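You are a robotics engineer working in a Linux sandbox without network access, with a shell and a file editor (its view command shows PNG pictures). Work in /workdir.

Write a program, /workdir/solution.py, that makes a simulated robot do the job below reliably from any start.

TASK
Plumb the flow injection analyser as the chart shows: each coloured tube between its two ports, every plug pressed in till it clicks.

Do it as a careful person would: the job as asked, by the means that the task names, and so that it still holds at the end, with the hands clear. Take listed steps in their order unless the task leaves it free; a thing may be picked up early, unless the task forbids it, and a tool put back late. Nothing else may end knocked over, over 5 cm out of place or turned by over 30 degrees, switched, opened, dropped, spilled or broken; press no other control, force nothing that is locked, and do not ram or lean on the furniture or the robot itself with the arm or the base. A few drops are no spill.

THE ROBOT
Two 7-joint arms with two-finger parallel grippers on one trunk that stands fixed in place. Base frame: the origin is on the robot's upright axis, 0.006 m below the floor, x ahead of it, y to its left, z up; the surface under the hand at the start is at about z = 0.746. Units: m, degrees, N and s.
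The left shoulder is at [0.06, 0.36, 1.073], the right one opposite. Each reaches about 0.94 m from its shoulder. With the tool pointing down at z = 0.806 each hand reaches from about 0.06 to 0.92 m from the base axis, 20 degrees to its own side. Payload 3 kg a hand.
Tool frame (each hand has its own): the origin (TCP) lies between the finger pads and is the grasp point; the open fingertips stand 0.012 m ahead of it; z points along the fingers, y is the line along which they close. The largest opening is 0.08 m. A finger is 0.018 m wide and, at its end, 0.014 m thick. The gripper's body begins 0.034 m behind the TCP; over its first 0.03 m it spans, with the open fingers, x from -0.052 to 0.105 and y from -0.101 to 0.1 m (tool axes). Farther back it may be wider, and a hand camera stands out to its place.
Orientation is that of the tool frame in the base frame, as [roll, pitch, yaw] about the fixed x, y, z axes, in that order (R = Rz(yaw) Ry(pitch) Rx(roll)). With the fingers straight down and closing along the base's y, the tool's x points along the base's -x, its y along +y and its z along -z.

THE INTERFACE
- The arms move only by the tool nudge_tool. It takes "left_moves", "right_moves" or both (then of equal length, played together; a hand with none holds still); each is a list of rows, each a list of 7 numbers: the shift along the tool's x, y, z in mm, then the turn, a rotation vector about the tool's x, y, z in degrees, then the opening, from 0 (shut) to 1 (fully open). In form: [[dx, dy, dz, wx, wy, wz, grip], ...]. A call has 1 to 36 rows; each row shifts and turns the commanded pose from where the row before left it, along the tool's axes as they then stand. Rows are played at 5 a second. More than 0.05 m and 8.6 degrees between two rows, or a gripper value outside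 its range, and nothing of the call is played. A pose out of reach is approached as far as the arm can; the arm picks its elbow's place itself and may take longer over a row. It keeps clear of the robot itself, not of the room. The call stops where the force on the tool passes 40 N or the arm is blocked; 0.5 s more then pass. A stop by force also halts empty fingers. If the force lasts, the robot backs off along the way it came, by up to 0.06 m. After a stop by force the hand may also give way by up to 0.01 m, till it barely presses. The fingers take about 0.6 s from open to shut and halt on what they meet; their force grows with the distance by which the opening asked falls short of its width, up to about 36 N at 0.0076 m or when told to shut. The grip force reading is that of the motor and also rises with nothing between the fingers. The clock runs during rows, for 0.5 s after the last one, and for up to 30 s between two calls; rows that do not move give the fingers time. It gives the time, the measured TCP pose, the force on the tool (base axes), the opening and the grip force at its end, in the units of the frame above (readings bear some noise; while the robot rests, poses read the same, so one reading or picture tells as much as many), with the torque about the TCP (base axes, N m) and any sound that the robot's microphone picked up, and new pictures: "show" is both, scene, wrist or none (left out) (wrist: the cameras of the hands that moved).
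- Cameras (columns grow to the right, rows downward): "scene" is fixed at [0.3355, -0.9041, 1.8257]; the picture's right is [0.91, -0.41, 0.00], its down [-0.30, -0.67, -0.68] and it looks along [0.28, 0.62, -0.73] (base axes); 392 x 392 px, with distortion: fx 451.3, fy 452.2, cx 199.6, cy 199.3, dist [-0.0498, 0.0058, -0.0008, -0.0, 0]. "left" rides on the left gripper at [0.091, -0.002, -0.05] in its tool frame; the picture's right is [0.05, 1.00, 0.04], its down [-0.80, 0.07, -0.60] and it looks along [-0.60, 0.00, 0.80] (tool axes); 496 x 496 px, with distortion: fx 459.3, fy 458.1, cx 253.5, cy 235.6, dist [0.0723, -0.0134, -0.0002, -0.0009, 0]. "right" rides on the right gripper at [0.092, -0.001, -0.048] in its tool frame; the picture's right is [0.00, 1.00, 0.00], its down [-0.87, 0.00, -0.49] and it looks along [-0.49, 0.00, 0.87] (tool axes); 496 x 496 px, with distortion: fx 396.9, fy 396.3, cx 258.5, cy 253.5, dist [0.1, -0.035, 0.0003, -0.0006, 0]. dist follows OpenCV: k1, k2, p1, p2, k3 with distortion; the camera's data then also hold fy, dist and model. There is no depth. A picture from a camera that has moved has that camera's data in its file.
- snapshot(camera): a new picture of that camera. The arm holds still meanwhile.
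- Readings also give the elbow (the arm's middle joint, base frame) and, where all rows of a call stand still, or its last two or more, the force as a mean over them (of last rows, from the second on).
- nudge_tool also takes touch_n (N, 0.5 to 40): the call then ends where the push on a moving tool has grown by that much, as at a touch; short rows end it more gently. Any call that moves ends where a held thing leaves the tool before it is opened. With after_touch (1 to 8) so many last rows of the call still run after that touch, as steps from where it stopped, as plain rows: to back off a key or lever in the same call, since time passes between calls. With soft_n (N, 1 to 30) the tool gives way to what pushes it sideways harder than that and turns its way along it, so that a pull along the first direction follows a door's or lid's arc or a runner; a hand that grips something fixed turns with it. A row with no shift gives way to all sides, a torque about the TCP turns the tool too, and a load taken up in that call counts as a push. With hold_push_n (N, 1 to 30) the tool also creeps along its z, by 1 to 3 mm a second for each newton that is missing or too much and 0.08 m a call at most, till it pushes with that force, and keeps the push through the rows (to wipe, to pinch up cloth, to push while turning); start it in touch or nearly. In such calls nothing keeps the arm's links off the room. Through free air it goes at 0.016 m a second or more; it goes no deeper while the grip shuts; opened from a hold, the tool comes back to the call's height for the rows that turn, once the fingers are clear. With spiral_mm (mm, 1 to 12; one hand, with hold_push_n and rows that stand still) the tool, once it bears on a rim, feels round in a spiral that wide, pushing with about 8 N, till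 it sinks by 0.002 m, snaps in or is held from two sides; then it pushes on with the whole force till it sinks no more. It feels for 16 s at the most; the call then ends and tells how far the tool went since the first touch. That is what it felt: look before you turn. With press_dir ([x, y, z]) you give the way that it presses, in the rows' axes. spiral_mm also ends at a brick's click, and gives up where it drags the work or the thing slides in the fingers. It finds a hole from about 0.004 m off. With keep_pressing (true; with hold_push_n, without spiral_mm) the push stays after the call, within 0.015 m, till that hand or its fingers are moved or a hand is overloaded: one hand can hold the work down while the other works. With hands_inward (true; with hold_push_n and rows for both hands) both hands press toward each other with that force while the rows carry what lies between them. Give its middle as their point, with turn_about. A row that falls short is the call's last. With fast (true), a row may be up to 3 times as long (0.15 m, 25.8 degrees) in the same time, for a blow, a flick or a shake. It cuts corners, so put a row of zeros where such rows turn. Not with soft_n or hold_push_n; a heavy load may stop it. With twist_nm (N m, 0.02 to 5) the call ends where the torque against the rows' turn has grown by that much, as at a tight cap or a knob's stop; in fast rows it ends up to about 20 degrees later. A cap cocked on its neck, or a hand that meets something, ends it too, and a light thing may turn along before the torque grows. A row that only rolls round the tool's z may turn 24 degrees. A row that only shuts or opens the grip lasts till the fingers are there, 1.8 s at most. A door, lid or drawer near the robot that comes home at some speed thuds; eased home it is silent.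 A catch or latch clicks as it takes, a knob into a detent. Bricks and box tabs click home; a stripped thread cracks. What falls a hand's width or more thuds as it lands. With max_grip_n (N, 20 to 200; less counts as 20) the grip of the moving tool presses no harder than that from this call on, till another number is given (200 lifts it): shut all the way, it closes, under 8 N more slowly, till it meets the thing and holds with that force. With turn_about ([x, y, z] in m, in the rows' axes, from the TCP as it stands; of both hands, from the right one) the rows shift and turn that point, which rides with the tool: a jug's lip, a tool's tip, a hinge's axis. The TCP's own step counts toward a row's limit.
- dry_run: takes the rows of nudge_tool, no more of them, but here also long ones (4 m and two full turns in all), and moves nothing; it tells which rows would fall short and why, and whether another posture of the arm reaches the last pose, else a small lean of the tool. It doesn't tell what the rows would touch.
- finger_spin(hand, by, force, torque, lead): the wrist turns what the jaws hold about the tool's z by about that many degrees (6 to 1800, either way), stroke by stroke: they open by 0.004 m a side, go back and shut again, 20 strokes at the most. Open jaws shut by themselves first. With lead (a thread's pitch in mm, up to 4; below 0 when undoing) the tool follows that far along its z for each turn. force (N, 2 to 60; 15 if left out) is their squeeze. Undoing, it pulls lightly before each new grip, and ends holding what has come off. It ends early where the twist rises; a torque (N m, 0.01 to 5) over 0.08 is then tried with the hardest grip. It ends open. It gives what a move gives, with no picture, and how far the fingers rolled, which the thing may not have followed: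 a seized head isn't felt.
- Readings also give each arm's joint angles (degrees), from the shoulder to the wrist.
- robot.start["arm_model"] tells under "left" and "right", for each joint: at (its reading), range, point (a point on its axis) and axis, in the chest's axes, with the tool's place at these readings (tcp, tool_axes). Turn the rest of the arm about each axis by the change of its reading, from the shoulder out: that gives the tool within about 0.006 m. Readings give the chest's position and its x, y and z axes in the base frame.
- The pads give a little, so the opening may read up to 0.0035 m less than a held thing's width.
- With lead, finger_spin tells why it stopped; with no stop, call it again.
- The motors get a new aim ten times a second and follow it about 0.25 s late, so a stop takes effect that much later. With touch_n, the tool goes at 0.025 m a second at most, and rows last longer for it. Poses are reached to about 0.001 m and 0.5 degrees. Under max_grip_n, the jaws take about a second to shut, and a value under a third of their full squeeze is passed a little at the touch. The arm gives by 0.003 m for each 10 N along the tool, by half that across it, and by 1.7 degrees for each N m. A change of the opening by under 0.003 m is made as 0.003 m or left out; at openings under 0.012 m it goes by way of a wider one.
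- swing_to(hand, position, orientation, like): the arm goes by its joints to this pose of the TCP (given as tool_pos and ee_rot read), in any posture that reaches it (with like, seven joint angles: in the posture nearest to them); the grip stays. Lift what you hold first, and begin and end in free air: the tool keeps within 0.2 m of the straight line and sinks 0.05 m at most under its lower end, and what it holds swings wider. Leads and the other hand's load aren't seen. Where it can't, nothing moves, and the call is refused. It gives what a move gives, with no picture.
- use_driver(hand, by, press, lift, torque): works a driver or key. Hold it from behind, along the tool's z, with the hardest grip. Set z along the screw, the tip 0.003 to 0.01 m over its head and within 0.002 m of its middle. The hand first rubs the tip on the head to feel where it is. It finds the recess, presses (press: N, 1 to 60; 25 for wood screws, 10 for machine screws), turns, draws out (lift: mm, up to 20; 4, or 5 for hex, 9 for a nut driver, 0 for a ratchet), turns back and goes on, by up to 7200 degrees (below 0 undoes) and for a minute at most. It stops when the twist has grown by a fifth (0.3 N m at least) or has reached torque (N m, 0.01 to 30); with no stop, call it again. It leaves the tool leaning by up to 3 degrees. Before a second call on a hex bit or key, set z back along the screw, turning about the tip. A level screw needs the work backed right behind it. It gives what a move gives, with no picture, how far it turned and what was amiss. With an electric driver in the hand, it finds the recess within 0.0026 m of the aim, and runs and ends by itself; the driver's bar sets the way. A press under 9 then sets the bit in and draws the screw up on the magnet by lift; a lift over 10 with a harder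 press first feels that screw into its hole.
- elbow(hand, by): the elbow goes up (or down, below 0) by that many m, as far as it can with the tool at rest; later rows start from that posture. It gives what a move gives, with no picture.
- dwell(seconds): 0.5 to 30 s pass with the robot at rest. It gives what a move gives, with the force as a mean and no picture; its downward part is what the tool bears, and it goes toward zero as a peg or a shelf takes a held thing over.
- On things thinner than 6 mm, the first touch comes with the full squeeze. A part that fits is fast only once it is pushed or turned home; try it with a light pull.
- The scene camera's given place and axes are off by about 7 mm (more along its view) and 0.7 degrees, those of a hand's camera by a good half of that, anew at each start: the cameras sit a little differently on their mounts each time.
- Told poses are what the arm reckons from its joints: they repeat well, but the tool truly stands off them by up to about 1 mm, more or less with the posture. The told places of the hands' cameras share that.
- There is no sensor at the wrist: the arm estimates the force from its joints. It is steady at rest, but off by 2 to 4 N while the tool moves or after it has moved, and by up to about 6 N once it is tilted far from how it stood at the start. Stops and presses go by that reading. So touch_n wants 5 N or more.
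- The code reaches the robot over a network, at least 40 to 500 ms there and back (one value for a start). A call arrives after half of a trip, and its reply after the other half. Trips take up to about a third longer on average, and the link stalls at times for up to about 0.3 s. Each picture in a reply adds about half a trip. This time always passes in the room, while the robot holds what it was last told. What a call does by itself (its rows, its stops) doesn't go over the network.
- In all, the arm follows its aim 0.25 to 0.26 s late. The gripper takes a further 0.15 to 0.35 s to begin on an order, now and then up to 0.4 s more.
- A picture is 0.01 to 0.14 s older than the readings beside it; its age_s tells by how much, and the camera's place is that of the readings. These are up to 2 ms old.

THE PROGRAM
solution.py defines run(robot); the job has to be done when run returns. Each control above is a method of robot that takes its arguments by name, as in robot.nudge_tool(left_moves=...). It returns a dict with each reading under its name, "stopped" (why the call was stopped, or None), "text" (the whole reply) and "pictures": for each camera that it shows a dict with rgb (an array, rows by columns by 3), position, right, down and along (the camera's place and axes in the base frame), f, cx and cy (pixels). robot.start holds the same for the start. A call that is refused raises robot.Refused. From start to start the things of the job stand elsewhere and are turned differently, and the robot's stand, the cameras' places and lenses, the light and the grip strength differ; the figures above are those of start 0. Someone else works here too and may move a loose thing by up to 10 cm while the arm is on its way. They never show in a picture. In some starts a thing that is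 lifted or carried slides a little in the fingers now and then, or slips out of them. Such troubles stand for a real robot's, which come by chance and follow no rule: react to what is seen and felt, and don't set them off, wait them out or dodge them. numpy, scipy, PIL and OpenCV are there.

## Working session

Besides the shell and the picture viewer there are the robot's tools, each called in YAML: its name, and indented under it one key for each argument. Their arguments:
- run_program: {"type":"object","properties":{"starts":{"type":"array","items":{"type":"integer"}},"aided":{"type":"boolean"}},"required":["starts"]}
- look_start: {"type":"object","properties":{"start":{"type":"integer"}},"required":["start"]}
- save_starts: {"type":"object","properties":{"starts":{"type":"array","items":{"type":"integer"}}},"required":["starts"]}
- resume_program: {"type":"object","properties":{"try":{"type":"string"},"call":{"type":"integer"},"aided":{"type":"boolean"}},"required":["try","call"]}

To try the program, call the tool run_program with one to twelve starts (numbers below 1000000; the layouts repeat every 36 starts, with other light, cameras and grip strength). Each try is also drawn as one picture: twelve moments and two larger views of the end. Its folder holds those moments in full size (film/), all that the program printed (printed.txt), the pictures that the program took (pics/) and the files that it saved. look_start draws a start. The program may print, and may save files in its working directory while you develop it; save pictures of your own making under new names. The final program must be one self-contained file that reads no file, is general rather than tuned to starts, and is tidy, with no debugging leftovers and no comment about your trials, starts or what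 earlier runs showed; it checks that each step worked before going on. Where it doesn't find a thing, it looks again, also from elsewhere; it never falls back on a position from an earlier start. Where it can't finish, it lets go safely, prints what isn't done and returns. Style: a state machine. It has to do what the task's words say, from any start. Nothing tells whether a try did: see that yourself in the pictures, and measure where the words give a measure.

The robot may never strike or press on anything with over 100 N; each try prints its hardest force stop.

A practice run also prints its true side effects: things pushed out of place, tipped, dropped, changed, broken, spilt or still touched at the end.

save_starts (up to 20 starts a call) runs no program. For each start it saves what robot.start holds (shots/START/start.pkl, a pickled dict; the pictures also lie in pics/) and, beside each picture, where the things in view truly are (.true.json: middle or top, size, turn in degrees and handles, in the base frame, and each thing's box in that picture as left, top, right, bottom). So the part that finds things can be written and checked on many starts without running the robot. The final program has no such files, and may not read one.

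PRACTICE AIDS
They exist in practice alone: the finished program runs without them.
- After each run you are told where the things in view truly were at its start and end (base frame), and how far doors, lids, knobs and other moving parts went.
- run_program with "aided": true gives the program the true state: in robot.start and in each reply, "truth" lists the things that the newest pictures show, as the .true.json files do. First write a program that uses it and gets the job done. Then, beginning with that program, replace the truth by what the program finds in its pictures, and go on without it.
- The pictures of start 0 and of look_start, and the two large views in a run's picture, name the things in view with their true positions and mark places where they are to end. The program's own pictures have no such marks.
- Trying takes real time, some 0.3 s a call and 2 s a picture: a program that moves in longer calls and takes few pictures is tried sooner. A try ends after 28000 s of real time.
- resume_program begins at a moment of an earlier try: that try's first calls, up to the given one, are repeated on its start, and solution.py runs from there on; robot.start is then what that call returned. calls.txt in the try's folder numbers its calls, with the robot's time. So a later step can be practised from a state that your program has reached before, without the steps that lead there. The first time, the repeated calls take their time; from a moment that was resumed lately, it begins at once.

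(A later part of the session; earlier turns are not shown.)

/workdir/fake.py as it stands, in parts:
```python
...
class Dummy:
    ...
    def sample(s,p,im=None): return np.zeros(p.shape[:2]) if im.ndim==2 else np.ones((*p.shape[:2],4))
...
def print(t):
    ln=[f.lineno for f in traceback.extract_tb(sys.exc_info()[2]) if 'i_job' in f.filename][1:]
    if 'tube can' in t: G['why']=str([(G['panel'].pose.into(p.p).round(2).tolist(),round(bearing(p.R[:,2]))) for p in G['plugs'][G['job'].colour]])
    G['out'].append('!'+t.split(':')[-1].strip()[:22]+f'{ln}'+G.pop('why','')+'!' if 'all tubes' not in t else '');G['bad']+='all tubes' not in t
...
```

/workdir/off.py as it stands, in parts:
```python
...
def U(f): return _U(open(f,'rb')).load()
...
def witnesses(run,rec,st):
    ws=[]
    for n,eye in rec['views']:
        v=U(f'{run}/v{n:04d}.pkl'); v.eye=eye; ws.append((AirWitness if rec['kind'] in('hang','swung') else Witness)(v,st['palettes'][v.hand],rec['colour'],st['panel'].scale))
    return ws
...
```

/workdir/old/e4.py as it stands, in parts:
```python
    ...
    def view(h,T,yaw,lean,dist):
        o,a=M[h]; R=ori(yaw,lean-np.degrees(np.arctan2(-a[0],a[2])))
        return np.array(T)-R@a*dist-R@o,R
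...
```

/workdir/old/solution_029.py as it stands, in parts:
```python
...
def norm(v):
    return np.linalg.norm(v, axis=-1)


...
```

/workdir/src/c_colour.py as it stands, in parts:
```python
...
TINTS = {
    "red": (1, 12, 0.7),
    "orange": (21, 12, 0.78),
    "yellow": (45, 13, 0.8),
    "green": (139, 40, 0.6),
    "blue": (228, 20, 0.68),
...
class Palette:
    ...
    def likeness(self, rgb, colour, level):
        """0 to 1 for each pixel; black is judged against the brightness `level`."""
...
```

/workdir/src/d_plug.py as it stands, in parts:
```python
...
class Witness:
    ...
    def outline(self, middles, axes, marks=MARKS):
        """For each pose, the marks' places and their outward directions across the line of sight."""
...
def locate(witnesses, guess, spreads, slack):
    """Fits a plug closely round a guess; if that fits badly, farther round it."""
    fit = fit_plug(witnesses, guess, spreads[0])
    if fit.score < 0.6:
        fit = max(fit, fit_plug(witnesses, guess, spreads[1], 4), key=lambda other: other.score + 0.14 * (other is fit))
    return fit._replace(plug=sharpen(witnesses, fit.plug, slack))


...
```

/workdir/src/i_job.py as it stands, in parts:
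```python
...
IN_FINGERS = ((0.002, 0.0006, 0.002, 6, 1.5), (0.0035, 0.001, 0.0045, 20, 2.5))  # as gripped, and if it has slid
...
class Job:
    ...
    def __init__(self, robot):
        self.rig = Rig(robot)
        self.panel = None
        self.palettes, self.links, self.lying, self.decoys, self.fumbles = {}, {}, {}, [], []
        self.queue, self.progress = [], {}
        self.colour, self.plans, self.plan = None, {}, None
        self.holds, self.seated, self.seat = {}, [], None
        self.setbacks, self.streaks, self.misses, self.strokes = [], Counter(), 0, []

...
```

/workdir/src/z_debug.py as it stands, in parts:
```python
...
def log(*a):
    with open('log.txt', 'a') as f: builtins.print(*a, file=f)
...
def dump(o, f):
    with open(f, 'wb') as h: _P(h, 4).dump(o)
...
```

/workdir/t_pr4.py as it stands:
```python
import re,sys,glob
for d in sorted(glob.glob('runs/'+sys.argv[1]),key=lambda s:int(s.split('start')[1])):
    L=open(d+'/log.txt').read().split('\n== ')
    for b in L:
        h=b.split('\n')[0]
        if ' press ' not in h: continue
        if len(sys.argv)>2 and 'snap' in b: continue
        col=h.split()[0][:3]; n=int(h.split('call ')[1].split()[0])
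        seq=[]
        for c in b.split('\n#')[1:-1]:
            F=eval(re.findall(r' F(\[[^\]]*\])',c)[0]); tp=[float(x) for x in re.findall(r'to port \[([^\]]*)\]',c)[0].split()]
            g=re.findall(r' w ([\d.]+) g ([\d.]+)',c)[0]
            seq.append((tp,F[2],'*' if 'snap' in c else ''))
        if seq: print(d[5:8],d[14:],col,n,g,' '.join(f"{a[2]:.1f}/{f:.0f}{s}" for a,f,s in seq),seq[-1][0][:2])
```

View /workdir/v/a.png

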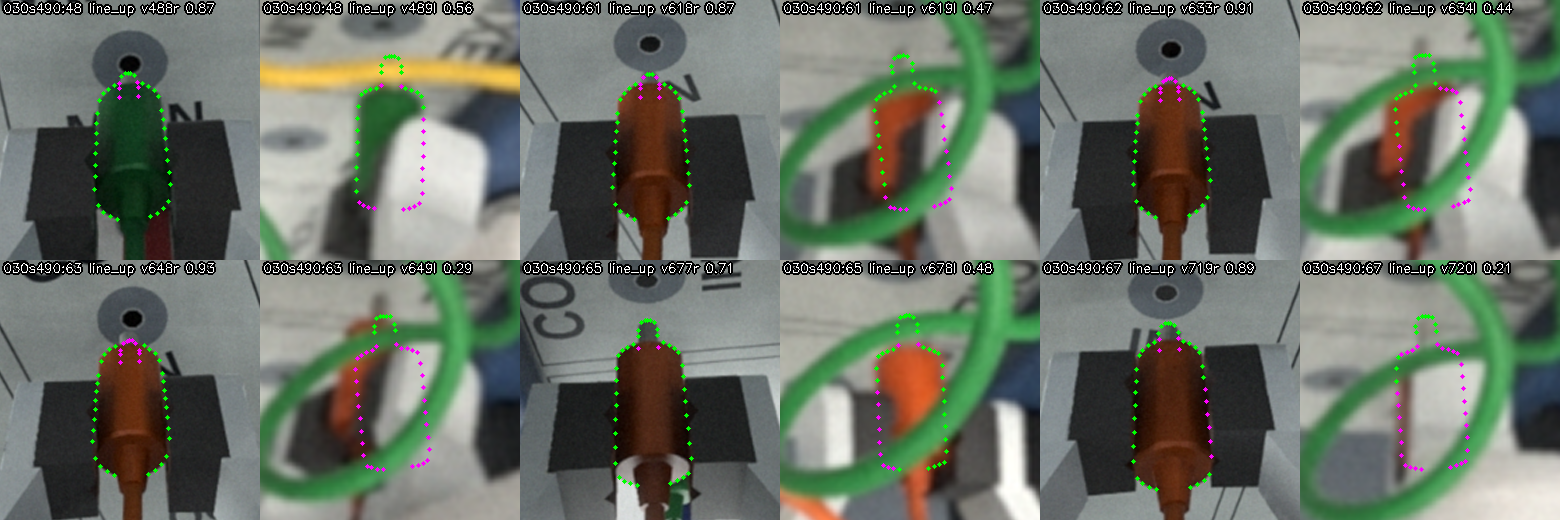

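```bash
cd /workdir; python - <<'E'
calls=[l.split() for l in open('/workdir/runs/029_start490/calls.txt')]
for a,b in ((485,516),(590,624),(996,1080),(1167,1205)):
    print(' '.join(f"{c[0]}{'' if c[3][0]=='n' else c[3][:2]}:{float(c[1])-float(p[1]):.1f}" for p,c in zip(calls[a-2:],calls[a-1:b])));print()
E
grep -n "passed its limit\|force lasted\|backed" runs/0[2-3]*/log.txt | cut -c1-330 | head -30; ls runs/030_start490/s0*.pkl | sed 's/.*s0//;s/.pkl//' | tr '\n' ' '; cat off.py
```

```text
485sn:0.2 486sn:0.2 487:1.9 488:0.9 489:0.8 490:0.9 491:0.8 492:0.9 493:0.8 494:0.9 495:1.0 496:1.1 497:1.1 498:1.0 499:1.1 500:1.1 501:1.1 502:1.0 503:1.1 504:1.1 505:1.0 506:2.3 507:3.0 508:1.6 509:1.7 510:1.3 511:2.0 512:2.3 513dw:1.7 514:0.8 515:2.3 516:1.1

590sn:0.1 591sn:0.2 592:1.7 593:0.8 594:0.9 595:0.9 596:0.8 597:0.9 598:0.9 599:0.8 600:0.9 601:0.8 602:1.1 603:1.1 604:1.0 605:1.1 606:1.1 607:1.0 608:1.1 609:1.0 610:1.1 611:1.0 612:1.9 613:2.3 614:1.0 615:1.9 616:1.1 617:2.0 618:1.7 619:1.3 620sn:0.1 621sn:0.3 622dw:1.8 623:2.1 624:2.3

996sn:0.2 997sn:0.3 998:2.7 999:0.9 1000:0.8 1001:0.9 1002:0.9 1003:0.8 1004:0.9 1005:0.9 1006:0.8 1007:0.9 1008:0.8 1009:1.1 1010:1.0 1011:1.1 1012:1.2 1013:1.1 1014:1.0 1015:1.1 1016:1.1 1017:1.0 1018:1.2 1019:1.4 1020:2.3 1021:0.8 1022:1.7 1023:1.3 1024:2.1 1025:2.0 1026:1.5 1027sn:0.1 1028sn:0.2 1029:3.1 1030:0.9 1031:0.8 1032:0.9 1033:0.9 1034:0.8 1035:0.9 1036:0.9 1037:0.8 1038:0.8 1039:1.0 1040:1.0 1041:1.1 1042:1.1 1043:1.0 1044:1.3 1045:1.1 1046:1.0 1047:1.1 1048:1.1 1049:2.2 1050:2.3 1051:1.1 1052sn:0.1 1053sn:0.3 1054:2.5 1055:0.9 1056:0.9 1057:0.8 1058:0.9 1059:0.9 1060:1.7 1061:11.0 1062:0.9 1063:1.0 1064:1.1 1065:1.1 1066:0.9 1067:1.1 1068:1.0 1069:1.1 1070:1.0 1071:1.6 1072:1.0 1073:1.1 1074:1.0 1075:1.1 1076:1.1 1077:0.8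 1078:2.1 1079:1.3 1080:1.3

1167sn:0.2 1168sn:0.2 1169:1.8 1170:0.9 1171:0.9 1172:0.8 1173:0.9 1174:0.8 1175:0.9 1176:0.9 1177:0.8 1178:1.1 1179:1.0 1180:1.1 1181:2.3 1182:1.0 1183sn:0.2 1184sn:0.2 1185:2.0 1186:0.9 1187:0.8 1188:0.9 1189:0.9 1190:0.8 1191:0.9 1192:0.8 1193:0.9 1194:1.1 1195:1.1 1196:1.0 1197:1.1 1198:1.0 1199:1.1 1200:1.1 1201:1.4 1202:1.7 1203:1.3 1204:1.2 1205:5.2

runs/027_start64/log.txt:1539:#564 t=865.5 [1534s] nudge_tool 2  ['heard: snap', 'stops so far: 1, the hardest at 40 N', 'stopped in row 2 (right hand): the force on the tool passed its limit at 40 N (the readings are from after the stop); the commanded pose is now the measured one']
000 022 028 031 045 058 065 079 085 096 109 115 123 134 137 138 147 153 161 172 175 176 192 203 217 225 233 243 246 247 256 263 271 281 284 285 298 311 315 325 337 343 351 363 366 367 376 382 390 401 404 405 417 429 442 448 456 466 469 470 479 487 495 509 512 513 527 541 549 558 570 576 584 596 599 600 609 617 625 630 632 640 645 647 655 664 666 668 671 676 684 698 699 702 707 709 712 718 726 738 741 742 760 773 777 790 796 805 817 825 833 843 846 847 856 863 871 882 885 886 900 912 925 931 939 951 954 955 964 970 978 988 991 992 import glob,pickle,time,re,os,sys
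MODS=sorted(f for f in glob.glob('/workdir/src/[a-y]_*.py'))
for _f in MODS: exec(compile(open(_f).read(),_f,'exec'))
from PIL import Image
np.set_printoptions(precision=4,suppress=True,linewidth=200)
S7=[0,1,2,3,5,6,7,9,15,16,20,22]
def L(f): return pickle.load(open(f,'rb'))
def load7(s):
    pv,fx,tz=L(f'v/cal{s}.pkl')
    fs=sorted(glob.glob(f'runs/007_start{s}/*.pkl'))
    V=[View(L(f),h,fx[h]) for f in fs for h in [f.split('_')[-1][:-4]] if h in fx]
    return V,Panel(pv),tz
def save(im,f='v/a.png'): Image.fromarray(np.clip(im,0,255).astype(np.uint8)).save(f)
def rect(v,pose,xr,yr,res,grid=0.02):
    g=pose.out(level_grid(xr,yr,0,res)); im=np.ascontiguousarray(v.sample(g)*v.shows(g)[...,None]).astype(np.uint8)
    if grid:
        ov=im.copy()
        for t in np.arange(np.ceil(yr[0]/grid)*grid,yr[1],grid):
            u=int(round((t-yr[0])/res)); cv2.line(ov,(u,0),(u,9999),(0,255,255),1); cv2.putText(im,f'{t*1000:.0f}',(u,10),0,0.35,(255,0,0))
        for t in np.arange(np.ceil(xr[0]/grid)*grid,xr[1],grid):
            u=int(round((t-xr[0])/res)); cv2.line(ov,(0,u),(9999,u),(0,255,255),1); cv2.putText(im,f'{t*1000:.0f}',(0,u),0,0.35,(255,0,0))
        im=cv2.addWeighted(im,.8,ov,.2,0)
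    return im
def tile(ims,cols):
    ims=[np.dstack([i]*3) if i.ndim==2 else i for i in ims]
    ims=ims+[ims[0]*0]*(-len(ims)%cols)
    return np.vstack([np.hstack(ims[i:i+cols]) for i in range(0,len(ims),cols)])
def tool_of(st,h): return Pose(np.array(st[h+'_tool_pos']),Rotation.from_euler('xyz',st[h+'_ee_rot'],degrees=True).as_matrix())

def draw(w,plug,size=360,half=None,others=(),dots=True):
    v=w.view; c=v.project(plug.p+plug.R[:,2]*.004); half=half or max(12,0.026*v.focal[0]/norm(plug.p-v.eye.p))
    k=size/2/half; M=np.array([[k,0,size/2-k*c[0]],[0,k,size/2-k*c[1]]])
    im=cv2.warpAffine(v.rgb,M,(size,size),flags=cv2.INTER_CUBIC)
    if not dots: return im
    for q,col in [(o,(255,255,0)) for o in others]+[(plug,None)]:
        P=w.outline(q.p[None],q.R[None,:,2])[0][0]; wt=w.weights(q.p,q.R[:,2])
        for u,x in zip(v.project(P)*k+M[:,2],wt): cv2.circle(im,tuple(np.clip(u,-999,999).round().astype(int).tolist()),1 if col else 2,col or ((0,255,0) if x else (255,0,255)),-1)
    return im
def label(im,t):
    for i,l in enumerate(t.split('\n')):
        cv2.putText(im,l,(3,12+13*i),0,0.42,(0,0,0),3);cv2.putText(im,l,(3,12+13*i),0,0.42,(255,255,255),1)
    return im
class _U(pickle.Unpickler):
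    def persistent_load(self,n): return None if n=='_robot' else globals()[n]
def U(f): return _U(open(f,'rb')).load()
def state_of(run): return U(sorted(glob.glob(run+'/s[0-9]*.pkl'))[-1])[0]
def witnesses(run,rec,st):
    ws=[]
    for n,eye in rec['views']:
        v=U(f'{run}/v{n:04d}.pkl'); v.eye=eye; ws.append((AirWitness if rec['kind'] in('hang','swung') else Witness)(v,st['palettes'][v.hand],rec['colour'],st['panel'].scale))
    return ws
def moves(run):
    f=open(run+'/moves.pkl','rb');out=[]
    while True:
        try: out.append(_U(f).load())
        except EOFError: return out
if os.environ.get('ONE'):
    def relocate(ws,g):
        r=fit_plug(ws[:1],g,SWUNG,4);return r._replace(plug=sharpen(ws[:1],r.plug,0))
```

```bash
cd /workdir && cat > solution.py <<'E'
def run(robot):
    print([l for l in robot.start["text"].split("\n") if not l.startswith(("left_", "chest"))])
    for c in ("right", "left", "scene"):
        robot.snapshot(camera=c)
E
```

```text
(no output)
```

resume_program:
  try: "029_start490"
  call: 507
  aided: true

```text
start 490: the program ran to its end; ended at 827 s after 3 calls; force stops 0; side effects: fi green b is still touched; picture: runs/031_start490/film.png
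truly, at the start (base frame, m): blue tube middle [0.801, -0.319, 0.735]; blue luer plug middle [0.845, -0.261, 0.739], turned -56.0 degrees; blue luer plug middle [0.871, -0.301, 0.739], turned -56.0 degrees; yellow tube middle [0.682, -0.293, 0.735]; yellow luer plug middle [0.736, -0.244, 0.739], turned -68.0 degrees; yellow luer plug middle [0.754, -0.289, 0.739], turned -68.0 degrees; red tube middle [0.854, 0.296, 0.735]; red luer plug middle [0.926, 0.292, 0.739], turned -113.0 degrees; red luer plug middle [0.907, 0.248, 0.739], turned -113.0 degrees; green tube middle [0.571, 0.219, 0.735]; green luer plug middle [0.623, 0.269, 0.739], turned -66.0 degrees; green luer plug middle [0.643, 0.226, 0.739], turned -66.0 degrees; orange tube middle [0.751, -0.442, 0.735]; orange luer plug middle [0.805, -0.394, 0.739], turned -68.0 degrees; orange luer plug middle [0.823, -0.439, 0.739], turned -68.0 degrees; purple tube middle [0.856, 0.41, 0.735]
truly, at the end (base frame, m): blue tube middle [0.822, 0.073, 0.822]; blue luer plug middle [0.794, 0.117, 0.786], turned 137.0 degrees; blue luer plug middle [0.798, 0.05, 0.786], turned 41.0 degrees; yellow tube middle [0.783, 0.079, 0.82]; yellow luer plug middle [0.75, 0.046, 0.786], turned 153.0 degrees; yellow luer plug middle [0.745, 0.114, 0.786], turned 38.0 degrees; red tube middle [0.737, 0.052, 0.819]; red luer plug middle [0.697, 0.111, 0.786], turned -53.0 degrees; red luer plug middle [0.754, -0.021, 0.787], turned 129.0 degrees; green tube middle [0.751, 0.02, 0.84]; green luer plug middle [0.701, 0.043, 0.787], turned 145.0 degrees; green luer plug middle [0.804, -0.017, 0.805], turned -123.0 degrees; orange tube middle [0.751, -0.442, 0.735]; orange luer plug middle [0.805, -0.394, 0.739], turned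 -68.0 degrees; orange luer plug middle [0.823, -0.439, 0.739], turned -68.0 degrees; purple tube middle [0.856, 0.41, 0.735]
['time: 826.2', 'right_tool_pos: [0.8012, -0.0176, 0.8251]', 'right_ee_rot: [178.6, -16.0, -1.5]', 'right_ft_force: [-1.5, 0.5, 0.2]', 'right_ft_torque: [-0.17, -0.03, 0.12]', 'right_width: 0.0122', 'right_grasp_force: 31.3', 'right_joint angles: [19.2, 62.7, 11.1, 61.0, -25.4, 45.3, -138.9]', 'right_elbow: [0.355, -0.24, 1.1458]', "right joints allow a turn about the tool's z of: [280.0, -70.0]"]
```

```bash
cd /workdir && cp old/solution_029.py solution.py; nproc; cat t_lu.py; cat > t_le.py <<'E'
import re,glob,os,numpy as np
R=[]
for d in sorted(glob.glob('runs/0[23]*_start*')):
    if not os.path.exists(d+'/log.txt'): continue
    B=open(d+'/log.txt').read().split('\n== ')
    for a,b,c in zip(B,B[1:],B[2:]):
        if a.split()[1]!='line_up': continue
        f=[l for l in a.split('\n') if ' fit' in l and 'TRUE' in l]
        if not f: continue
        e=np.array(re.findall(r'TRUE err \[([^\]]*)\]',f[-1])[0].split(),float)
        R.append((np.linalg.norm(e),d[5:].replace('_start','s'),a.split()[0],f[-1].split()[0],f[-1].split('[')[2].split(']')[0],e.tolist(),b.split()[1],c.split()[1]))
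print(len(R),np.percentile([r[0] for r in R],[50,90,95,99]))
for r in sorted(R,reverse=True)[:32]: print(f'{r[0]:.1f}',*r[1:])
E
python t_le.py
```

```text
2
# line_up refits, the guess taken from a refitted hand_over (black) or as recorded
exec(open('off.py').read())
from multiprocessing import Pool
if os.environ.get('X'): exec(os.environ['X'])
e=lambda g,p:np.r_[1000*g.backed(-.02).into(p.backed(-.02).p),np.degrees(p.R[:,2]@g.R[:,:2])]
def one(run):
    out=[];grip=None
    F=U(run+'/fits.pkl');S=sorted(int(f[-8:-4]) for f in glob.glob(run+'/s[0-9]*.pkl'))
    for i,x in enumerate(F):
        if x['kind']!='locate' or x['state']=='pick' or (x['colour']=='black')!=(os.environ.get('C','black')=='black'): continue
        n=x['views'][0][0];st=U(f"{run}/s{max(s for s in S if s<n):04d}.pkl")[0];name=run[5:].replace('_start','s')+f':{i}'
        if x['state']=='hand_over':
            if x['colour']!='black': continue
            ws=witnesses(run,x,st);r=locate(ws,x['guess'] if len(ws)==1 else r.plug,IN_FINGERS,x['slack'])
            if len(ws)==2:
                t=tool_of(U(f"{run}/s{min(s for s in S if s>=n):04d}.pkl")[0]['rig'].reply,ws[0].view.hand);q=t.inverse().then(r.plug)
                grip=Pose(q.p*[1,0,1],frame(q.R[:,2]*[1,0,1],EX))
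            continue
        ws=witnesses(run,x,st);g=x['guess'] if grip is None else tool_of(ws[0].view.state,ws[0].view.hand).then(grip)
        if os.environ.get('OFF'): g=g.backed(.008).turned(EY,float(os.environ['OFF'])*(-1)**i).backed(-.008)
        r0=fit_plug(ws,g,IN_FINGERS[0]);r1=locate(ws,g,IN_FINGERS,x['slack'])
        out.append((name,e(g,x['fit'].plug),e(g,r0.plug),e(g,r1.plug),r1))
    return out
rows=sum(Pool(2).map(one,sorted(r for a in sys.argv[1:] for r in glob.glob('runs/'+a.replace('s','_start')))),[])
f=lambda a:'['+' '.join('%4.1f'%v for v in a)+']'
for n,o,a,b,r in rows:
    if os.environ.get('A') or abs(b-o)[3]>2.5 or norm((b-o)[:2])>.6 or (abs(b[3])>4 and not os.environ.get('OFF')): print(n.ljust(10),'rec',f(o),'rough',f(a),'new',f(b),round(r.score,2),r.scores.round(2))
print(len(rows),'new-rec 50/90',np.percentile([abs(b-o) for n,o,a,b,r in rows],[50,90],axis=0).round(2).tolist(),'new-guess',np.percentile([abs(b) for n,o,a,b,r in rows],[50,90],axis=0).round(2).tolist())
623 [  1.16619038   2.32636802   2.8010704  136.78068032]
140.0 030s490 black fit94 0.93 0.45 [35.6, -98.3, -93.1] press release
139.1 020s1 purple fit71 0.87 0.83 [64.0, -79.2, -94.8] press release
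138.9 030s94 purple fit73 0.65 0.68 [35.4, -95.3, -94.6] press release
137.7 020s3 black fit84 0.86 0.53 [35.1, -93.5, -94.8] brush line_up
137.4 027s63 purple fit82 0.67 0.65 [34.0, -95.2, -93.0] press release
137.0 020s20 purple fit71 0.64 0.57 [34.6, -94.3, -93.2] press release
137.0 028s66 purple fit101 0.77 0.81 [34.7, -93.0, -94.4] press release
136.1 030s58 purple fit72 0.76 0.78 [34.2, -91.1, -95.1] press release
134.9 020s0 purple fit78 0.9  0.77 [36.7, -90.8, -92.8] press release
87.5 020s2 purple fit70 0.64 0.63 [-28.5, 79.7, 22.3] press release
87.3 023s46 purple fit75 0.9  0.54 [62.7, -57.3, 20.2] press release
85.4 027s64 purple fit92 0.66 0.7  [-49.5, 66.4, 20.8] press release
83.4 020s2 purple fit69 0.75 0.68 [-28.3, 77.0, 14.8] press draw_back
82.4 028s40 purple fit91 0.78 0.62 [-50.0, 62.3, 20.2] press release
81.7 023s40 purple fit73 0.58 0.75 [-50.3, 61.6, 18.9] press release
81.5 023s48 purple fit77 0.58 0.49 [-49.3, 62.8, 16.3] press release
51.4 026s30 black fit146 0.81 0.36 [-47.3, -5.4, 19.5] press release
50.6 020s21 black fit79 0.9  0.21 [-46.2, -2.0, 20.6] press release
50.0 023s47 black fit88 0.91 0.77 [-38.7, -23.6, 21.2] press release
7.4 030s490 orange fit63 0.93 0.29 [5.4, -0.7, 5.0] press draw_back
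5.0 023s43 black fit73 0.75 0.46 [-1.7, -3.4, 3.3] press draw_back
5.0 030s490 orange fit62 0.91 0.44 [3.7, -0.6, 3.3] press draw_back
3.7 023s47 black fit84 0.87 0.48 [-0.8, -2.0, 3.0] press draw_back
3.6 020s15 yellow fit22 0.88 0.79 [-1.4, -1.7, 2.8] press release
3.2 023s45 green fit54 0.81 0.25 [2.9, -0.2, -1.3] press release
3.1 023s52 blue fit11 0.67 0.67 [0.2, -2.4, -2.0] press draw_back
3.1 028s64 purple fit84 0.65 0.5  [0.1, -2.2, 2.2] press draw_back
2.9 030s490 orange fit61 0.87 0.47 [2.4, -0.2, 1.7] press draw_back
2.9 023s46 green fit51 0.72 0.67 [-0.8, 2.5, 1.3] press release
2.8 023s52 blue fit12 0.79 0.52 [0.3, -2.3, -1.6] press release
2.8 020s15 purple fit70 0.74 0.78 [-0.3, 0.0, 2.8] press release
2.8 026s61 orange fit72 0.84 0.75 [0.0, -2.3, -1.6] press release
```

```bash
cd /workdir && cat > t_veil.py <<'E'
# t_veil.py out variant : refit all line_up fits
exec(open('off.py').read())
from multiprocessing import Pool
class Veiled(Witness):
    def weights(self,middle,axis):
        places=self.outline(middle[None],axis[None])[0]
        return super().weights(middle,axis)*(self.view.sample(places,self.veil)[0]<0.4)
def veil(w,pal,others,size=5):
    w.__class__=Veiled;like=w.image[...,0]
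    w.veil=ndimage.maximum_filter(np.max([0*like,*(pal.likeness(w.rgb,o,0)-like for o in others)],0),size).astype(np.float32)
def one(run):
    out=[]
    F=U(run+'/fits.pkl');S=sorted(int(f[-8:-4]) for f in glob.glob(run+'/s[0-9]*.pkl'))
    for i,x in enumerate(F):
        if x['kind']!='locate' or x['state']!='line_up': continue
        n=x['views'][0][0];st=U(f"{run}/s{max(s for s in S if s<n):04d}.pkl")[0];name=run[5:].replace('_start','s')+f':{i}'
        nxt=[U(f"{run}/s{s:04d}.pkl")[1] for s in [s for s in S if s>n][:2]]
        ws=witnesses(run,x,st)
        tr=[t for w in ws for t in (w.view.truth or []) if t['name'].startswith(x['colour']+' l')]
        t=min(tr,key=lambda t:norm(t['centre']-x['fit'].plug.p),default=None)
        if sys.argv[2]=='veil':
            for w in ws: veil(w,st['palettes'][w.view.hand],[c for c in TINTS if len(st['progress'].get(c,()))==2])
        r=locate(ws,x['guess'],IN_FINGERS,x['slack'])
        out.append(dict(name=name,hand=ws[0].view.hand,p=r.plug.p,z=r.plug.R[:,2],score=r.score,scores=r.scores,t=t,nxt=nxt,rp=x['fit'].plug.p,rz=x['fit'].plug.R[:,2],n=[w.weights(r.plug.p,r.plug.R[:,2]).sum() for w in ws],colour=x['colour'],second=len(st['seated'])))
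    return out
runs=[r for r in sorted(glob.glob('runs/0[23]*_start*')) if os.path.exists(r+'/fits.pkl') and r[5:8] in('023','026','027','028','030')]
pickle.dump(sum(Pool(2).map(one,runs,1),[]),open(sys.argv[1],'wb'))
E
(export OMP_NUM_THREADS=1 OPENBLAS_NUM_THREADS=1; nohup sh -c 'python t_veil.py v/lu0.pkl base; python t_veil.py v/lu1.pkl veil' > v/veil.log 2>&1 &) ; sleep 20; cat v/veil.log; cat > solution.py <<'E'
def run(robot):
    print([l for l in robot.start["text"].split("\n") if not l.startswith(("left_", "chest"))])
    for c in ("right", "left"):
        robot.snapshot(camera=c)
E
```

```text
(no output)
```

resume_program:
  try: "029_start490"
  call: 1077

```text
start 490: the program ran to its end; ended at 1740 s after 2 calls; force stops 3, the hardest at 85 N; side effects: fi case is still touched; fi purple a is still touched; picture: runs/032_start490/film.png
truly, at the start (base frame, m): blue tube middle [0.801, -0.319, 0.735]; blue luer plug middle [0.845, -0.261, 0.739], turned -56.0 degrees; blue luer plug middle [0.871, -0.301, 0.739], turned -56.0 degrees; yellow tube middle [0.682, -0.293, 0.735]; yellow luer plug middle [0.736, -0.244, 0.739], turned -68.0 degrees; yellow luer plug middle [0.754, -0.289, 0.739], turned -68.0 degrees; red tube middle [0.854, 0.296, 0.735]; red luer plug middle [0.926, 0.292, 0.739], turned -113.0 degrees; red luer plug middle [0.907, 0.248, 0.739], turned -113.0 degrees; green tube middle [0.571, 0.219, 0.735]; green luer plug middle [0.623, 0.269, 0.739], turned -66.0 degrees; green luer plug middle [0.643, 0.226, 0.739], turned -66.0 degrees; orange tube middle [0.751, -0.442, 0.735]; orange luer plug middle [0.805, -0.394, 0.739], turned -68.0 degrees; orange luer plug middle [0.823, -0.439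, 0.739], turned -68.0 degrees; purple tube middle [0.856, 0.41, 0.735]
truly, at the end (base frame, m): yellow tube middle [0.783, 0.079, 0.82]; red tube middle [0.74, 0.052, 0.819]; red luer plug middle [0.754, -0.021, 0.787], turned 126.0 degrees; green tube middle [0.746, 0.01, 0.82]; green luer plug middle [0.802, -0.018, 0.786], turned 171.0 degrees; orange tube middle [0.749, -0.053, 0.838]; orange luer plug middle [0.806, -0.086, 0.786], turned 176.0 degrees; purple tube middle [0.775, -0.115, 0.805]; purple luer plug middle [0.811, -0.154, 0.786], turned -137.0 degrees; purple luer plug middle [0.758, -0.089, 0.787], turned 145.0 degrees; black tube middle [0.509, 0.321, 0.735]; black luer plug middle [0.575, 0.352, 0.739], turned -85.0 degrees; black luer plug middle [0.579, 0.304, 0.739], turned -85.0 degrees; flow injection analyser middle [0.783, -0.02, 0.772], turned -86.0 degrees; flow path chart middle [1.053, 0.002, 0.87], turned -87.0 degrees
['time: 1739.6', 'right_tool_pos: [0.8122, -0.1555, 0.7897]', 'right_ee_rot: [-178.9, 3.1, -35.5]', 'right_ft_force: [-5.8, -0.1, 5.2]', 'right_ft_torque: [0.02, -0.11, 0.24]', 'right_width: 0.0133', 'right_grasp_force: 31.3', 'right_joint angles: [4.4, 68.5, 19.1, 53.2, -16.8, 61.8, -124.3]', 'right_elbow: [0.38, -0.308, 1.1158]', "right joints allow a turn about the tool's z of: [260.0, -90.0]", 'stops so far: 3, the hardest at 85 N']
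```

```bash
cd /workdir && cp old/solution_029.py solution.py; cat v/veil.log; ls -la v/lu?.pkl; cat > t_veil2.py <<'E'
import pickle,sys,numpy as np,collections
np.set_printoptions(precision=1,suppress=True)
A,B=(pickle.load(open(f,'rb')) for f in sys.argv[1:3])
nm=np.linalg.norm
def errs(R):
    E={r['name']:1000*(r['p']+.0015*r['z']-r['t']['centre']) for r in R if r['t'] and nm(r['p']-r['t']['centre'])<.02}
    G=collections.defaultdict(list)
    for r in R:
        if r['name'] in E: G[r['name'].split(':')[0],r['hand']].append(E[r['name']])
    return {r['name']:E[r['name']]-np.median(G[r['name'].split(':')[0],r['hand']],0) for r in R if r['name'] in E}
EA,EB=errs(A),errs(B)
tilt=lambda r:np.degrees(np.arccos(-r['z'][2]))
for E,R in ((EA,A),(EB,B)): print(len(E),np.percentile([nm(e) for e in E.values()],[50,90,95,99]).round(2).tolist(),'tilt',np.percentile([abs(tilt(r)-(r['t'].get('tilt') or 0)) for r in R if r['name'] in E],[50,90,95,99]).round(2).tolist())
for a,b in zip(A,B):
    d=1000*nm(a['p']+.02*a['z']-b['p']-.02*b['z'])
    if d>0.9 or 'draw_back' in a['nxt']:
        n=a['name'];print(n.ljust(11),a['colour'][:3],a['second'],'X' if 'draw_back' in a['nxt'] else ' ',f'd{d:.1f}',EA.get(n),EB.get(n),f"tilt {tilt(a):.0f} {tilt(b):.0f} true {a['t'] and a['t'].get('tilt')}",a['scores'].round(2).tolist(),b['scores'].round(2).tolist(),int(a['n'][1]),int(b['n'][1]))
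E
python t_veil2.py v/lu0.pkl v/lu1.pkl
```

```text
-rw-r--r-- 1 agent agent 309422 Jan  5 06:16 v/lu0.pkl
-rw-r--r-- 1 agent agent 309422 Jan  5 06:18 v/lu1.pkl
442 [0.68, 1.43, 1.79, 2.99] tilt [0.55, 1.66, 2.4, 8.8]
442 [0.67, 1.34, 1.58, 2.12] tilt [0.57, 1.75, 2.57, 7.83]
023s43:62   pur 0   d2.0 [ 0.  -0.1  0. ] [0.1 0.  0. ] tilt 2 8 true 0 [0.72, 0.51] [0.78, 0.69] 32 20
023s43:73   bla 0 X d5.0 [-0.7 -3.8  2.8] [ 0.  -0.2 -0.7] tilt 1 1 true 1 [0.75, 0.46] [0.76, 0.62] 19 9
023s43:77   bla 1   d1.9 [ 0.9  0.3 -0.3] [-0.8  0.   0.5] tilt 1 9 true 1 [0.86, 0.13] [0.76, 0.39] 17 6
023s44:69   pur 1   d1.5 [-0.8  1.6  0.9] [-0.1  0.4 -0.1] tilt 2 1 true 1 [0.66, 0.43] [0.8, 0.37] 27 6
023s44:77   bla 0 X d1.8 None None tilt 1 2 true None [0.92, 0.5] [0.91, 0.3] 22 8
023s44:78   bla 0 X d0.1 None None tilt 1 1 true None [0.93, 0.32] [0.92, 0.4] 19 8
023s44:79   bla 0 X d0.1 None None tilt 2 2 true None [0.92, 0.43] [0.92, 0.43] 21 18
023s44:80   bla 0   d2.2 None None tilt 8 7 true None [0.9, 0.14] [0.9, 0.02] 17 9
023s45:49   gre 1   d1.1 [-0.2  0.4  0.2] [-0.6  0.6  0.9] tilt 2 5 true 3 [0.7, 0.73] [0.69, 0.72] 29 24
023s45:50   gre 1   d2.6 [-0.3  0.3  0. ] [-0.6  0.4  0.5] tilt 4 4 true 5 [0.66, 0.78] [0.72, 0.76] 30 16
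023s45:52   gre 1   d3.9 [-0.7 -0.1  1.5] [-0.1 -0.6 -0.8] tilt 4 1 true 6 [0.55, 0.52] [0.62, 0.6] 29 23
023s45:54   gre 1   d2.3 [ 3.1  0.1 -0. ] [ 4.8 -0.4  0.3] tilt 2 12 true 3 [0.81, 0.25] [0.77, 0.34] 24 24
023s46:86   bla 1 X d0.0 None None tilt 8 8 true None [0.8, 0.35] [0.8, 0.35] 21 21
023s47:45   gre 1   d6.6 [-0.   0.1  0.2] [ 3.3 -0.   5.6] tilt 2 1 true 2 [0.65, 0.61] [0.94, 0.57] 19 7
023s47:46   gre 1   d2.3 [ 0.3 -0.1  0.5] [-0.6  0.   0.9] tilt 2 7 true 1 [0.67, 0.53] [0.63, 0.51] 20 18
023s47:47   gre 1   d1.7 [-0.4  0.3 -0.4] [-0.9  0.4 -0.4] tilt 10 5 true 2 [0.77, 0.39] [0.75, 0.24] 22 6
023s47:48   gre 1   d4.4 [-0.2 -0.1  0.8] [-0.2 -0.   0.1] tilt 8 5 true 8 [0.49, 0.45] [0.58, 0.48] 26 23
023s47:61   ora 1   d1.4 [-0.6 -0.2  0.3] [ 0.3 -0.2 -0.4] tilt 3 3 true 3 [0.88, 0.32] [0.89, 0.0] 21 3
023s47:84   bla 0 X d3.4 [-0.6 -3.8  2.1] [-0.2 -1.   0.2] tilt 1 1 true 1 [0.87, 0.48] [0.87, 0.85] 21 12
023s49:65   ora 1   d1.0 [-0.  -0.2  0.4] [ 0.1 -0.6  0.1] tilt 2 0 true 2 [0.69, 0.55] [0.7, 0.74] 25 16
023s52:11   blu 0 X d0.0 [ 0.  -1.5 -1.4] [ 0.  -1.6 -1.4] tilt 10 10 true 0 [0.67, 0.67] [0.67, 0.67] 30 30
023s52:50   gre 0 X d3.7 [-0.4 -2.3  1.1] [ 0.2  0.  -0.5] tilt 1 1 true 1 [0.89, 0.42] [0.88, 0.59] 32 19
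026s30:106  ora 1   d1.1 [ 0.2 -0.6  0.4] [-0.3 -0.2 -0.4] tilt 27 27 true 23 [0.31, 0.62] [0.32, 0.71] 40 31
026s32:56   gre 1   d1.5 [-0.2  1.6  0.8] [0.  1.3 0.6] tilt 2 3 true 2 [0.72, 0.79] [0.71, 0.84] 30 21
026s33:64   gre 1 X d0.2 [ 0.2 -0.5 -0.4] [ 0.2 -0.5 -0.3] tilt 3 2 true 1 [0.89, 0.34] [0.93, 0.36] 29 24
026s61:16   blu 1 X d0.0 [0.1 0.  0. ] [ 0.1  0.  -0. ] tilt 1 1 true 1 [0.87, 0.71] [0.87, 0.71] 29 29
027s33:13   blu 0 X d0.0 [-0.   1.3  1.1] [-0.   1.1  1.1] tilt 4 4 true 4 [0.85, 0.58] [0.85, 0.58] 43 43
027s33:70   gre 1 X d0.2 [ 0.6 -0.3  0.6] [ 0.7 -0.5  0.5] tilt 1 1 true 1 [0.86, 0.32] [0.94, 0.32] 28 23
027s33:71   gre 1   d3.6 [ 0.5 -0.   0.9] [0.2 0.1 0.5] tilt 7 3 true 2 [0.78, 0.47] [0.8, 0.6] 29 25
027s60:110  bla 1 X d0.0 None None tilt 7 7 true None [0.6, 0.53] [0.6, 0.53] 18 18
027s60:111  bla 1 X d0.0 None None tilt 11 11 true None [0.75, 0.81] [0.75, 0.81] 16 16
027s60:112  bla 1 X d0.0 None None tilt 0 0 true None [0.89, 0.69] [0.89, 0.69] 18 18
027s60:113  bla 1 X d0.0 None None tilt 2 2 true None [0.9, 0.71] [0.9, 0.71] 21 21
027s60:114  bla 1 X d0.0 None None tilt 2 2 true None [0.85, 0.7] [0.85, 0.7] 19 19
027s60:115  bla 1 X d0.0 None None tilt 1 1 true None [0.85, 0.68] [0.85, 0.68] 19 19
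027s60:116  bla 1 X d0.0 None None tilt 4 4 true None [0.86, 0.49] [0.86, 0.49] 20 20
027s60:117  bla 1 X d0.0 None None tilt 22 22 true None [0.69, 0.61] [0.69, 0.61] 22 22
027s60:118  bla 1 X d0.0 None None tilt 5 5 true None [0.75, -0.05] [0.75, -0.05] 11 11
027s60:119  bla 1 X d0.0 None None tilt 27 27 true None [0.63, 0.26] [0.63, 0.26] 8 8
027s60:120  bla 1 X d0.0 None None tilt 21 21 true None [0.52, 0.0] [0.52, 0.0] 0 0
027s60:121  bla 1 X d0.0 None None tilt 6 6 true None [0.65, 0.0] [0.65, 0.0] 0 0
027s60:244  bla 1 X d0.0 None None tilt 1 1 true None [0.75, 0.74] [0.75, 0.74] 18 18
027s63:66   ora 0   d1.4 [-0.1  0.  -0.3] [ 0.2  0.5 -1.2] tilt 3 1 true 1 [0.72, 0.61] [0.67, 0.39] 30 16
027s64:55   gre 1   d1.2 [0.  0.6 0.3] [ 0.6  0.2 -0.2] tilt 4 2 true 5 [0.74, 0.51] [0.76, 0.82] 25 10
027s64:56   gre 1   d3.8 [-0.6  0.1 -0.9] [-0.6 -0.5 -0.4] tilt 12 2 true 2 [0.78, 0.55] [0.8, 0.79] 27 12
027s64:57   gre 1   d1.6 [-1.2  1.5  0.6] [-0.8  1.1  0.3] tilt 5 12 true 15 [0.74, 0.55] [0.81, 0.76] 30 15
027s65:38   red 0 X d0.0 [-0.1 -0.7  0. ] [-0.1 -0.7  0. ] tilt 7 7 true 1 [0.83, 0.57] [0.83, 0.57] 30 30
028s64:84   pur 0 X d3.5 [-0.5 -1.8  2.1] [ 0.3  0.8 -0.1] tilt 2 3 true 2 [0.65, 0.5] [0.71, 0.64] 31 13
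028s67:97   pur 1 X d0.0 [ 0.  -0.6 -0.7] [ 0.1 -0.8 -0.9] tilt 16 16 true 1 [0.59, 0.56] [0.59, 0.56] 29 29
028s67:105  pur 1   d2.2 [ 0.3 -0.2 -0.5] [-0.7 -1.4  0.8] tilt 3 3 true 4 [0.59, 0.27] [0.54, 0.33] 30 30
030s490:61  ora 1 X d1.8 [ 2.  -0.2  2. ] [0.1 0.2 0.3] tilt 4 2 true 2 [0.87, 0.47] [0.81, 0.42] 26 15
030s490:62  ora 1 X d4.0 [ 3.3 -0.6  3.6] [-0.3  0.4 -0.3] tilt 4 7 true 7 [0.91, 0.44] [0.8, 0.49] 18 17
030s490:63  ora 1 X d5.1 [ 5.  -0.7  5.3] [ 0.6  0.4 -0.2] tilt 2 14 true 12 [0.93, 0.29] [0.87, 0.62] 9 19
030s490:64  ora 1   d2.4 [ 0.3  0.4 -0.5] [ 2.7 -0.4  2.5] tilt 25 11 true 23 [0.87, 0.51] [0.79, 0.44] 25 8
030s490:65  ora 1 X d0.1 [-0.3  0.5 -0.4] [-0.2  0.4 -0.3] tilt 1 1 true 1 [0.71, 0.48] [0.73, 0.6] 32 9
```

```bash
cd /workdir && for r in 020 023 026 027 028; do python t_pr4.py "${r}_start*" x | grep -v "^027 60"; done | cut -c1-220
```

```text
020 0 ora 585 ('0.0126', '36.2') -0.1/0 0.2/1 0.2/4 0.2/7 0.2/12 [-0.32, -0.08]
020 2 pur 722 ('0.0122', '25.9') -0.3/1 0.2/3 0.2/4 0.2/10 0.2/14 [-0.56, -0.34]
020 3 gre 465 ('0.012', '31.9') -0.7/0 0.0/1 0.2/2 0.7/7 1.6/9 2.9/13 3.7/15 4.3/19 6.3/18 6.7/22 [-0.81, 0.61]
020 17 blu 118 ('0.0122', '31.7') -0.7/3 -0.2/4 0.6/8 0.8/12 [0.27, -0.05]
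020 18 pur 733 ('0.0125', '41.7') -0.9/2 -0.9/5 -0.9/9 -0.9/14 [-0.26, 0.31]
020 19 gre 459 ('0.0125', '28.8') -0.1/3 0.3/4 0.3/6 0.3/10 0.3/14 [-0.28, -0.02]
020 20 pur 725 ('0.0124', '33.8') 0.1/1 0.6/2 0.6/3 0.6/9 0.6/13 [-0.44, -0.1]
020 21 gre 432 ('0.0121', '25.1') -0.6/3 0.1/5 0.2/8 0.9/13 [0.46, -0.35]
020 22 gre 443 ('0.0124', '42.7') -2.9/2 -2.9/5 -2.9/8 -2.9/12 [-0.12, -0.33]
020 22 gre 458 ('0.0124', '42.6') -1.9/1 -1.9/3 -1.9/8 -1.9/12 -1.9/15 [-0.13, -0.09]
020 22 gre 511 ('0.0122', '42.8') -0.1/-2 -0.1/-0 -0.1/1 -0.1/5 -0.1/8 -0.1/12 [-0.06, -0.05]
023 43 bla 730 ('0.0123', '26.9') -3.3/6 -3.3/11 [-0.04, 0.1]
023 44 bla 751 ('0.0119', '29.8') -2.2/2 -2.2/7 -2.2/10 -2.1/15 [-0.18, -0.41]
023 44 bla 766 ('0.0119', '29.9') -3.8/7 -3.8/12 -3.8/15 [-0.09, 0.21]
023 44 bla 780 ('0.0122', '29.7') 0.6/2 4.9/6 4.9/7 5.0/11 5.4/14 5.9/18 6.4/20 7.3/23 8.3/25 9.5/28 9.6/32 [-0.99, -2.91]
023 46 bla 852 ('0.0127', '41.4') -0.2/2 0.3/4 0.3/6 0.3/9 0.3/14 [-0.35, -0.33]
023 47 bla 822 ('0.012', '31.1') -2.0/6 -2.0/9 -2.0/12 [0.47, -0.2]
023 52 blu 135 ('0.0126', '27.9') 0.3/1 1.1/2 1.4/4 2.4/5 3.0/9 3.5/13 4.3/16 4.6/18 5.1/22 6.5/23 8.7/22 9.9/24 9.9/27 9.9/32 [0.33, -0.96]
023 52 gre 573 ('0.0122', '28.6') -1.6/0 -1.6/6 -1.6/10 -1.5/12 [0.1, -0.17]
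026 33 gre 584 ('0.0129', '31.2') 0.4/0 1.1/1 1.3/3 2.5/7 3.3/10 4.1/14 4.9/16 5.4/20 7.2/20 8.0/23 [-0.3, 0.18]
026 61 blu 147 ('0.0128', '42.4') -2.5/8 1.2/3 1.4/4 1.8/7 2.1/8 2.1/9 3.4/13 3.9/16 4.7/19 5.3/21 7.2/22 7.5/25 [-0.08, 0.19]
027 33 blu 115 ('0.0129', '31.5') -0.0/2 -0.0/3 -0.0/6 -0.0/12 [-0.29, -0.26]
027 33 gre 649 ('0.0129', '30.5') 0.3/0 0.8/1 1.5/4 1.5/5 2.0/8 3.3/11 3.9/14 4.8/17 6.5/18 6.8/21 [-0.06, 0.22]
027 65 red 376 ('0.0127', '22.6') -0.4/2 -0.2/3 -0.2/7 -0.2/11 -0.2/13 [0.0, -0.13]
028 64 pur 768 ('0.0126', '36.9') -2.2/4 -2.2/10 -2.2/13 [-0.23, 0.29]
028 67 pur 1136 ('0.0128', '41.9') 0.2/0 1.3/0 1.4/3 1.4/6 1.4/9 1.4/16 2.4/18 3.7/20 4.8/24 6.1/25 7.6/27 9.6/28 13.4/25 15.9/26 16.0/33 [-4.04, -7.06]
```

```bash
cd /workdir && cat src/f_body.py; cat > solution.py <<'E'
def run(robot):
    print([l for l in robot.start["text"].split("\n") if not l.startswith(("chest",))])
    for c in ("right", "left", "scene"):
        robot.snapshot(camera=c)
E
```

```text
# ---------------------------------------------------------------- solids

FAR_APART = 0.03


def box_edges(low, high, step=0.009):
    """Points along the twelve edges of a box."""
    points = []
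    for axis in range(3):
        count = int((high[axis] - low[axis]) / step) + 2
        lines = [np.linspace(low[i], high[i], count if i == axis else 2) for i in range(3)]
        points += itertools.product(*lines)
    return np.array(points)


class Body:
    """A solid made of boxes (low and high corners in its own frame) and of balls (place, radius)."""

    def __init__(self, pose, boxes=(), balls=(), edges=()):
        self.pose = pose
        self.boxes = np.array(boxes, float).reshape(-1, 2, 3)
        self.balls = np.array(balls, float).reshape(-1, 4)
        edges = pose.out(np.reshape(edges, (-1, 3)))
        self.hull = np.vstack([np.column_stack([edges, np.zeros(len(edges))]), self.balls])
        places, radii = self.hull[:, :3], self.hull[:, 3:]
        self.low, self.high = (places - radii).min(0, initial=9.0), (places + radii).max(0, initial=-9.0)

    @classmethod
    def block(cls, pose, low, high):
        return cls(pose, [(low, high)], edges=box_edges(low, high, 0.015))

    def clearance(self, balls):
        """How far the nearest of these balls stays from this body, up to FAR_APART."""
        reach = balls[:, 3:] + FAR_APART
        balls = balls[np.all((balls[:, :3] + reach > self.low) & (balls[:, :3] - reach < self.high), axis=1)]
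        gaps = cdist(balls[:, :3], self.balls[:, :3]) - self.balls[:, 3]
        local = self.pose.into(balls[:, :3])[:, None]
        beyond = np.maximum(self.boxes[:, 0] - local, local - self.boxes[:, 1])
        gaps = np.hstack([gaps, norm(np.maximum(beyond, 0)) + np.minimum(beyond.max(-1), 0)])
        return float((gaps - balls[:, 3:]).min(initial=FAR_APART))

    def gap(self, other):
        if max(*(self.low - other.high), *(other.low - self.high)) > FAR_APART:
            return FAR_APART
        return min(self.clearance(other.hull), other.clearance(self.hull))

    def hides(self, eye, points, which=slice(None)):
        """Whether one of the boxes lies between the eye and each point."""
        eye = self.pose.into(eye)
        rays = (self.pose.into(points) - eye)[:, None, None]
        hits = (self.boxes[which] - eye) / np.where(np.abs(rays) < 1e-9, 1e-9, rays)
        enters, leaves = hits.min(2).max(-1), hits.max(2).min(-1)
        return np.any((enters < leaves) & (enters > 0.1) & (enters < 1.0), axis=1)


PADS = slice(0, 2)
FULL_OPENING, FINGERTIP = 0.08, 0.012


@functools.lru_cache(None)
def hand_shape(opening_mm, camera_mm, fingers):
    """The hand's boxes in the tool frame, and points along their edges."""
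    pad = opening_mm / 2 + 0.6
    boxes = np.array([
        [(-9, pad, -9), (9, pad + 14, 12)], [(-9, -pad - 14, -9), (9, -pad, 12)],
        [(-10, pad + 4, -19), (10, pad + 21, -9)], [(-10, -pad - 21, -19), (10, -pad - 4, -9)],
        [(-10, pad + 4, -34), (10, pad + 26, -19)], [(-10, -pad - 26, -34), (10, -pad - 4, -19)],
        [(-24, -105, -100), (24, 105, -34)],  # palm
        [(-55, -19, -90), (-24, 19, -47)],  # cable box
        np.add(camera_mm, [(-21, -21, -44), (22, 21, 3)]),  # camera
        [(20, -9, -103), (80, 9, -64)],  # its bracket
        [(-32, -100, -162), (32, 100, -113)],  # grip on the wrist
    ])[0 if fingers else 6:] / 1000
    return boxes, np.vstack([box_edges(*box) for box in boxes])


def arm_body(chain, joints, tool, opening, fingers=True):
    """The hand at this pose, with its wrist and arm as strings of balls."""
    _, at, axes = chain.forward(joints)
    aside = -chain.side * axes[5]
    strings = [
        (tool.backed(0.125).p, tool.backed(0.24).p, 0.05, 5),
        (at[6], at[5], 0.064, 3),
        (at[5], at[5] + 0.075 * aside, 0.064, 3),
        (at[5] + 0.085 * aside, at[5] + 0.5 * (at[3] - at[5]) + 0.03 * aside, 0.055, 5),
        (at[5] + 0.5 * (at[3] - at[5]), at[3], 0.085, 4),
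        (at[3], at[0], 0.12, 4),
    ]
    balls = [(*place, radius) for a, b, radius, count in strings for place in np.linspace(a, b, count)]
    boxes, edges = hand_shape(round(1000 * opening), tuple(1000 * chain.camera.p), fingers)
    return Body(tool, boxes, balls, edges)
```

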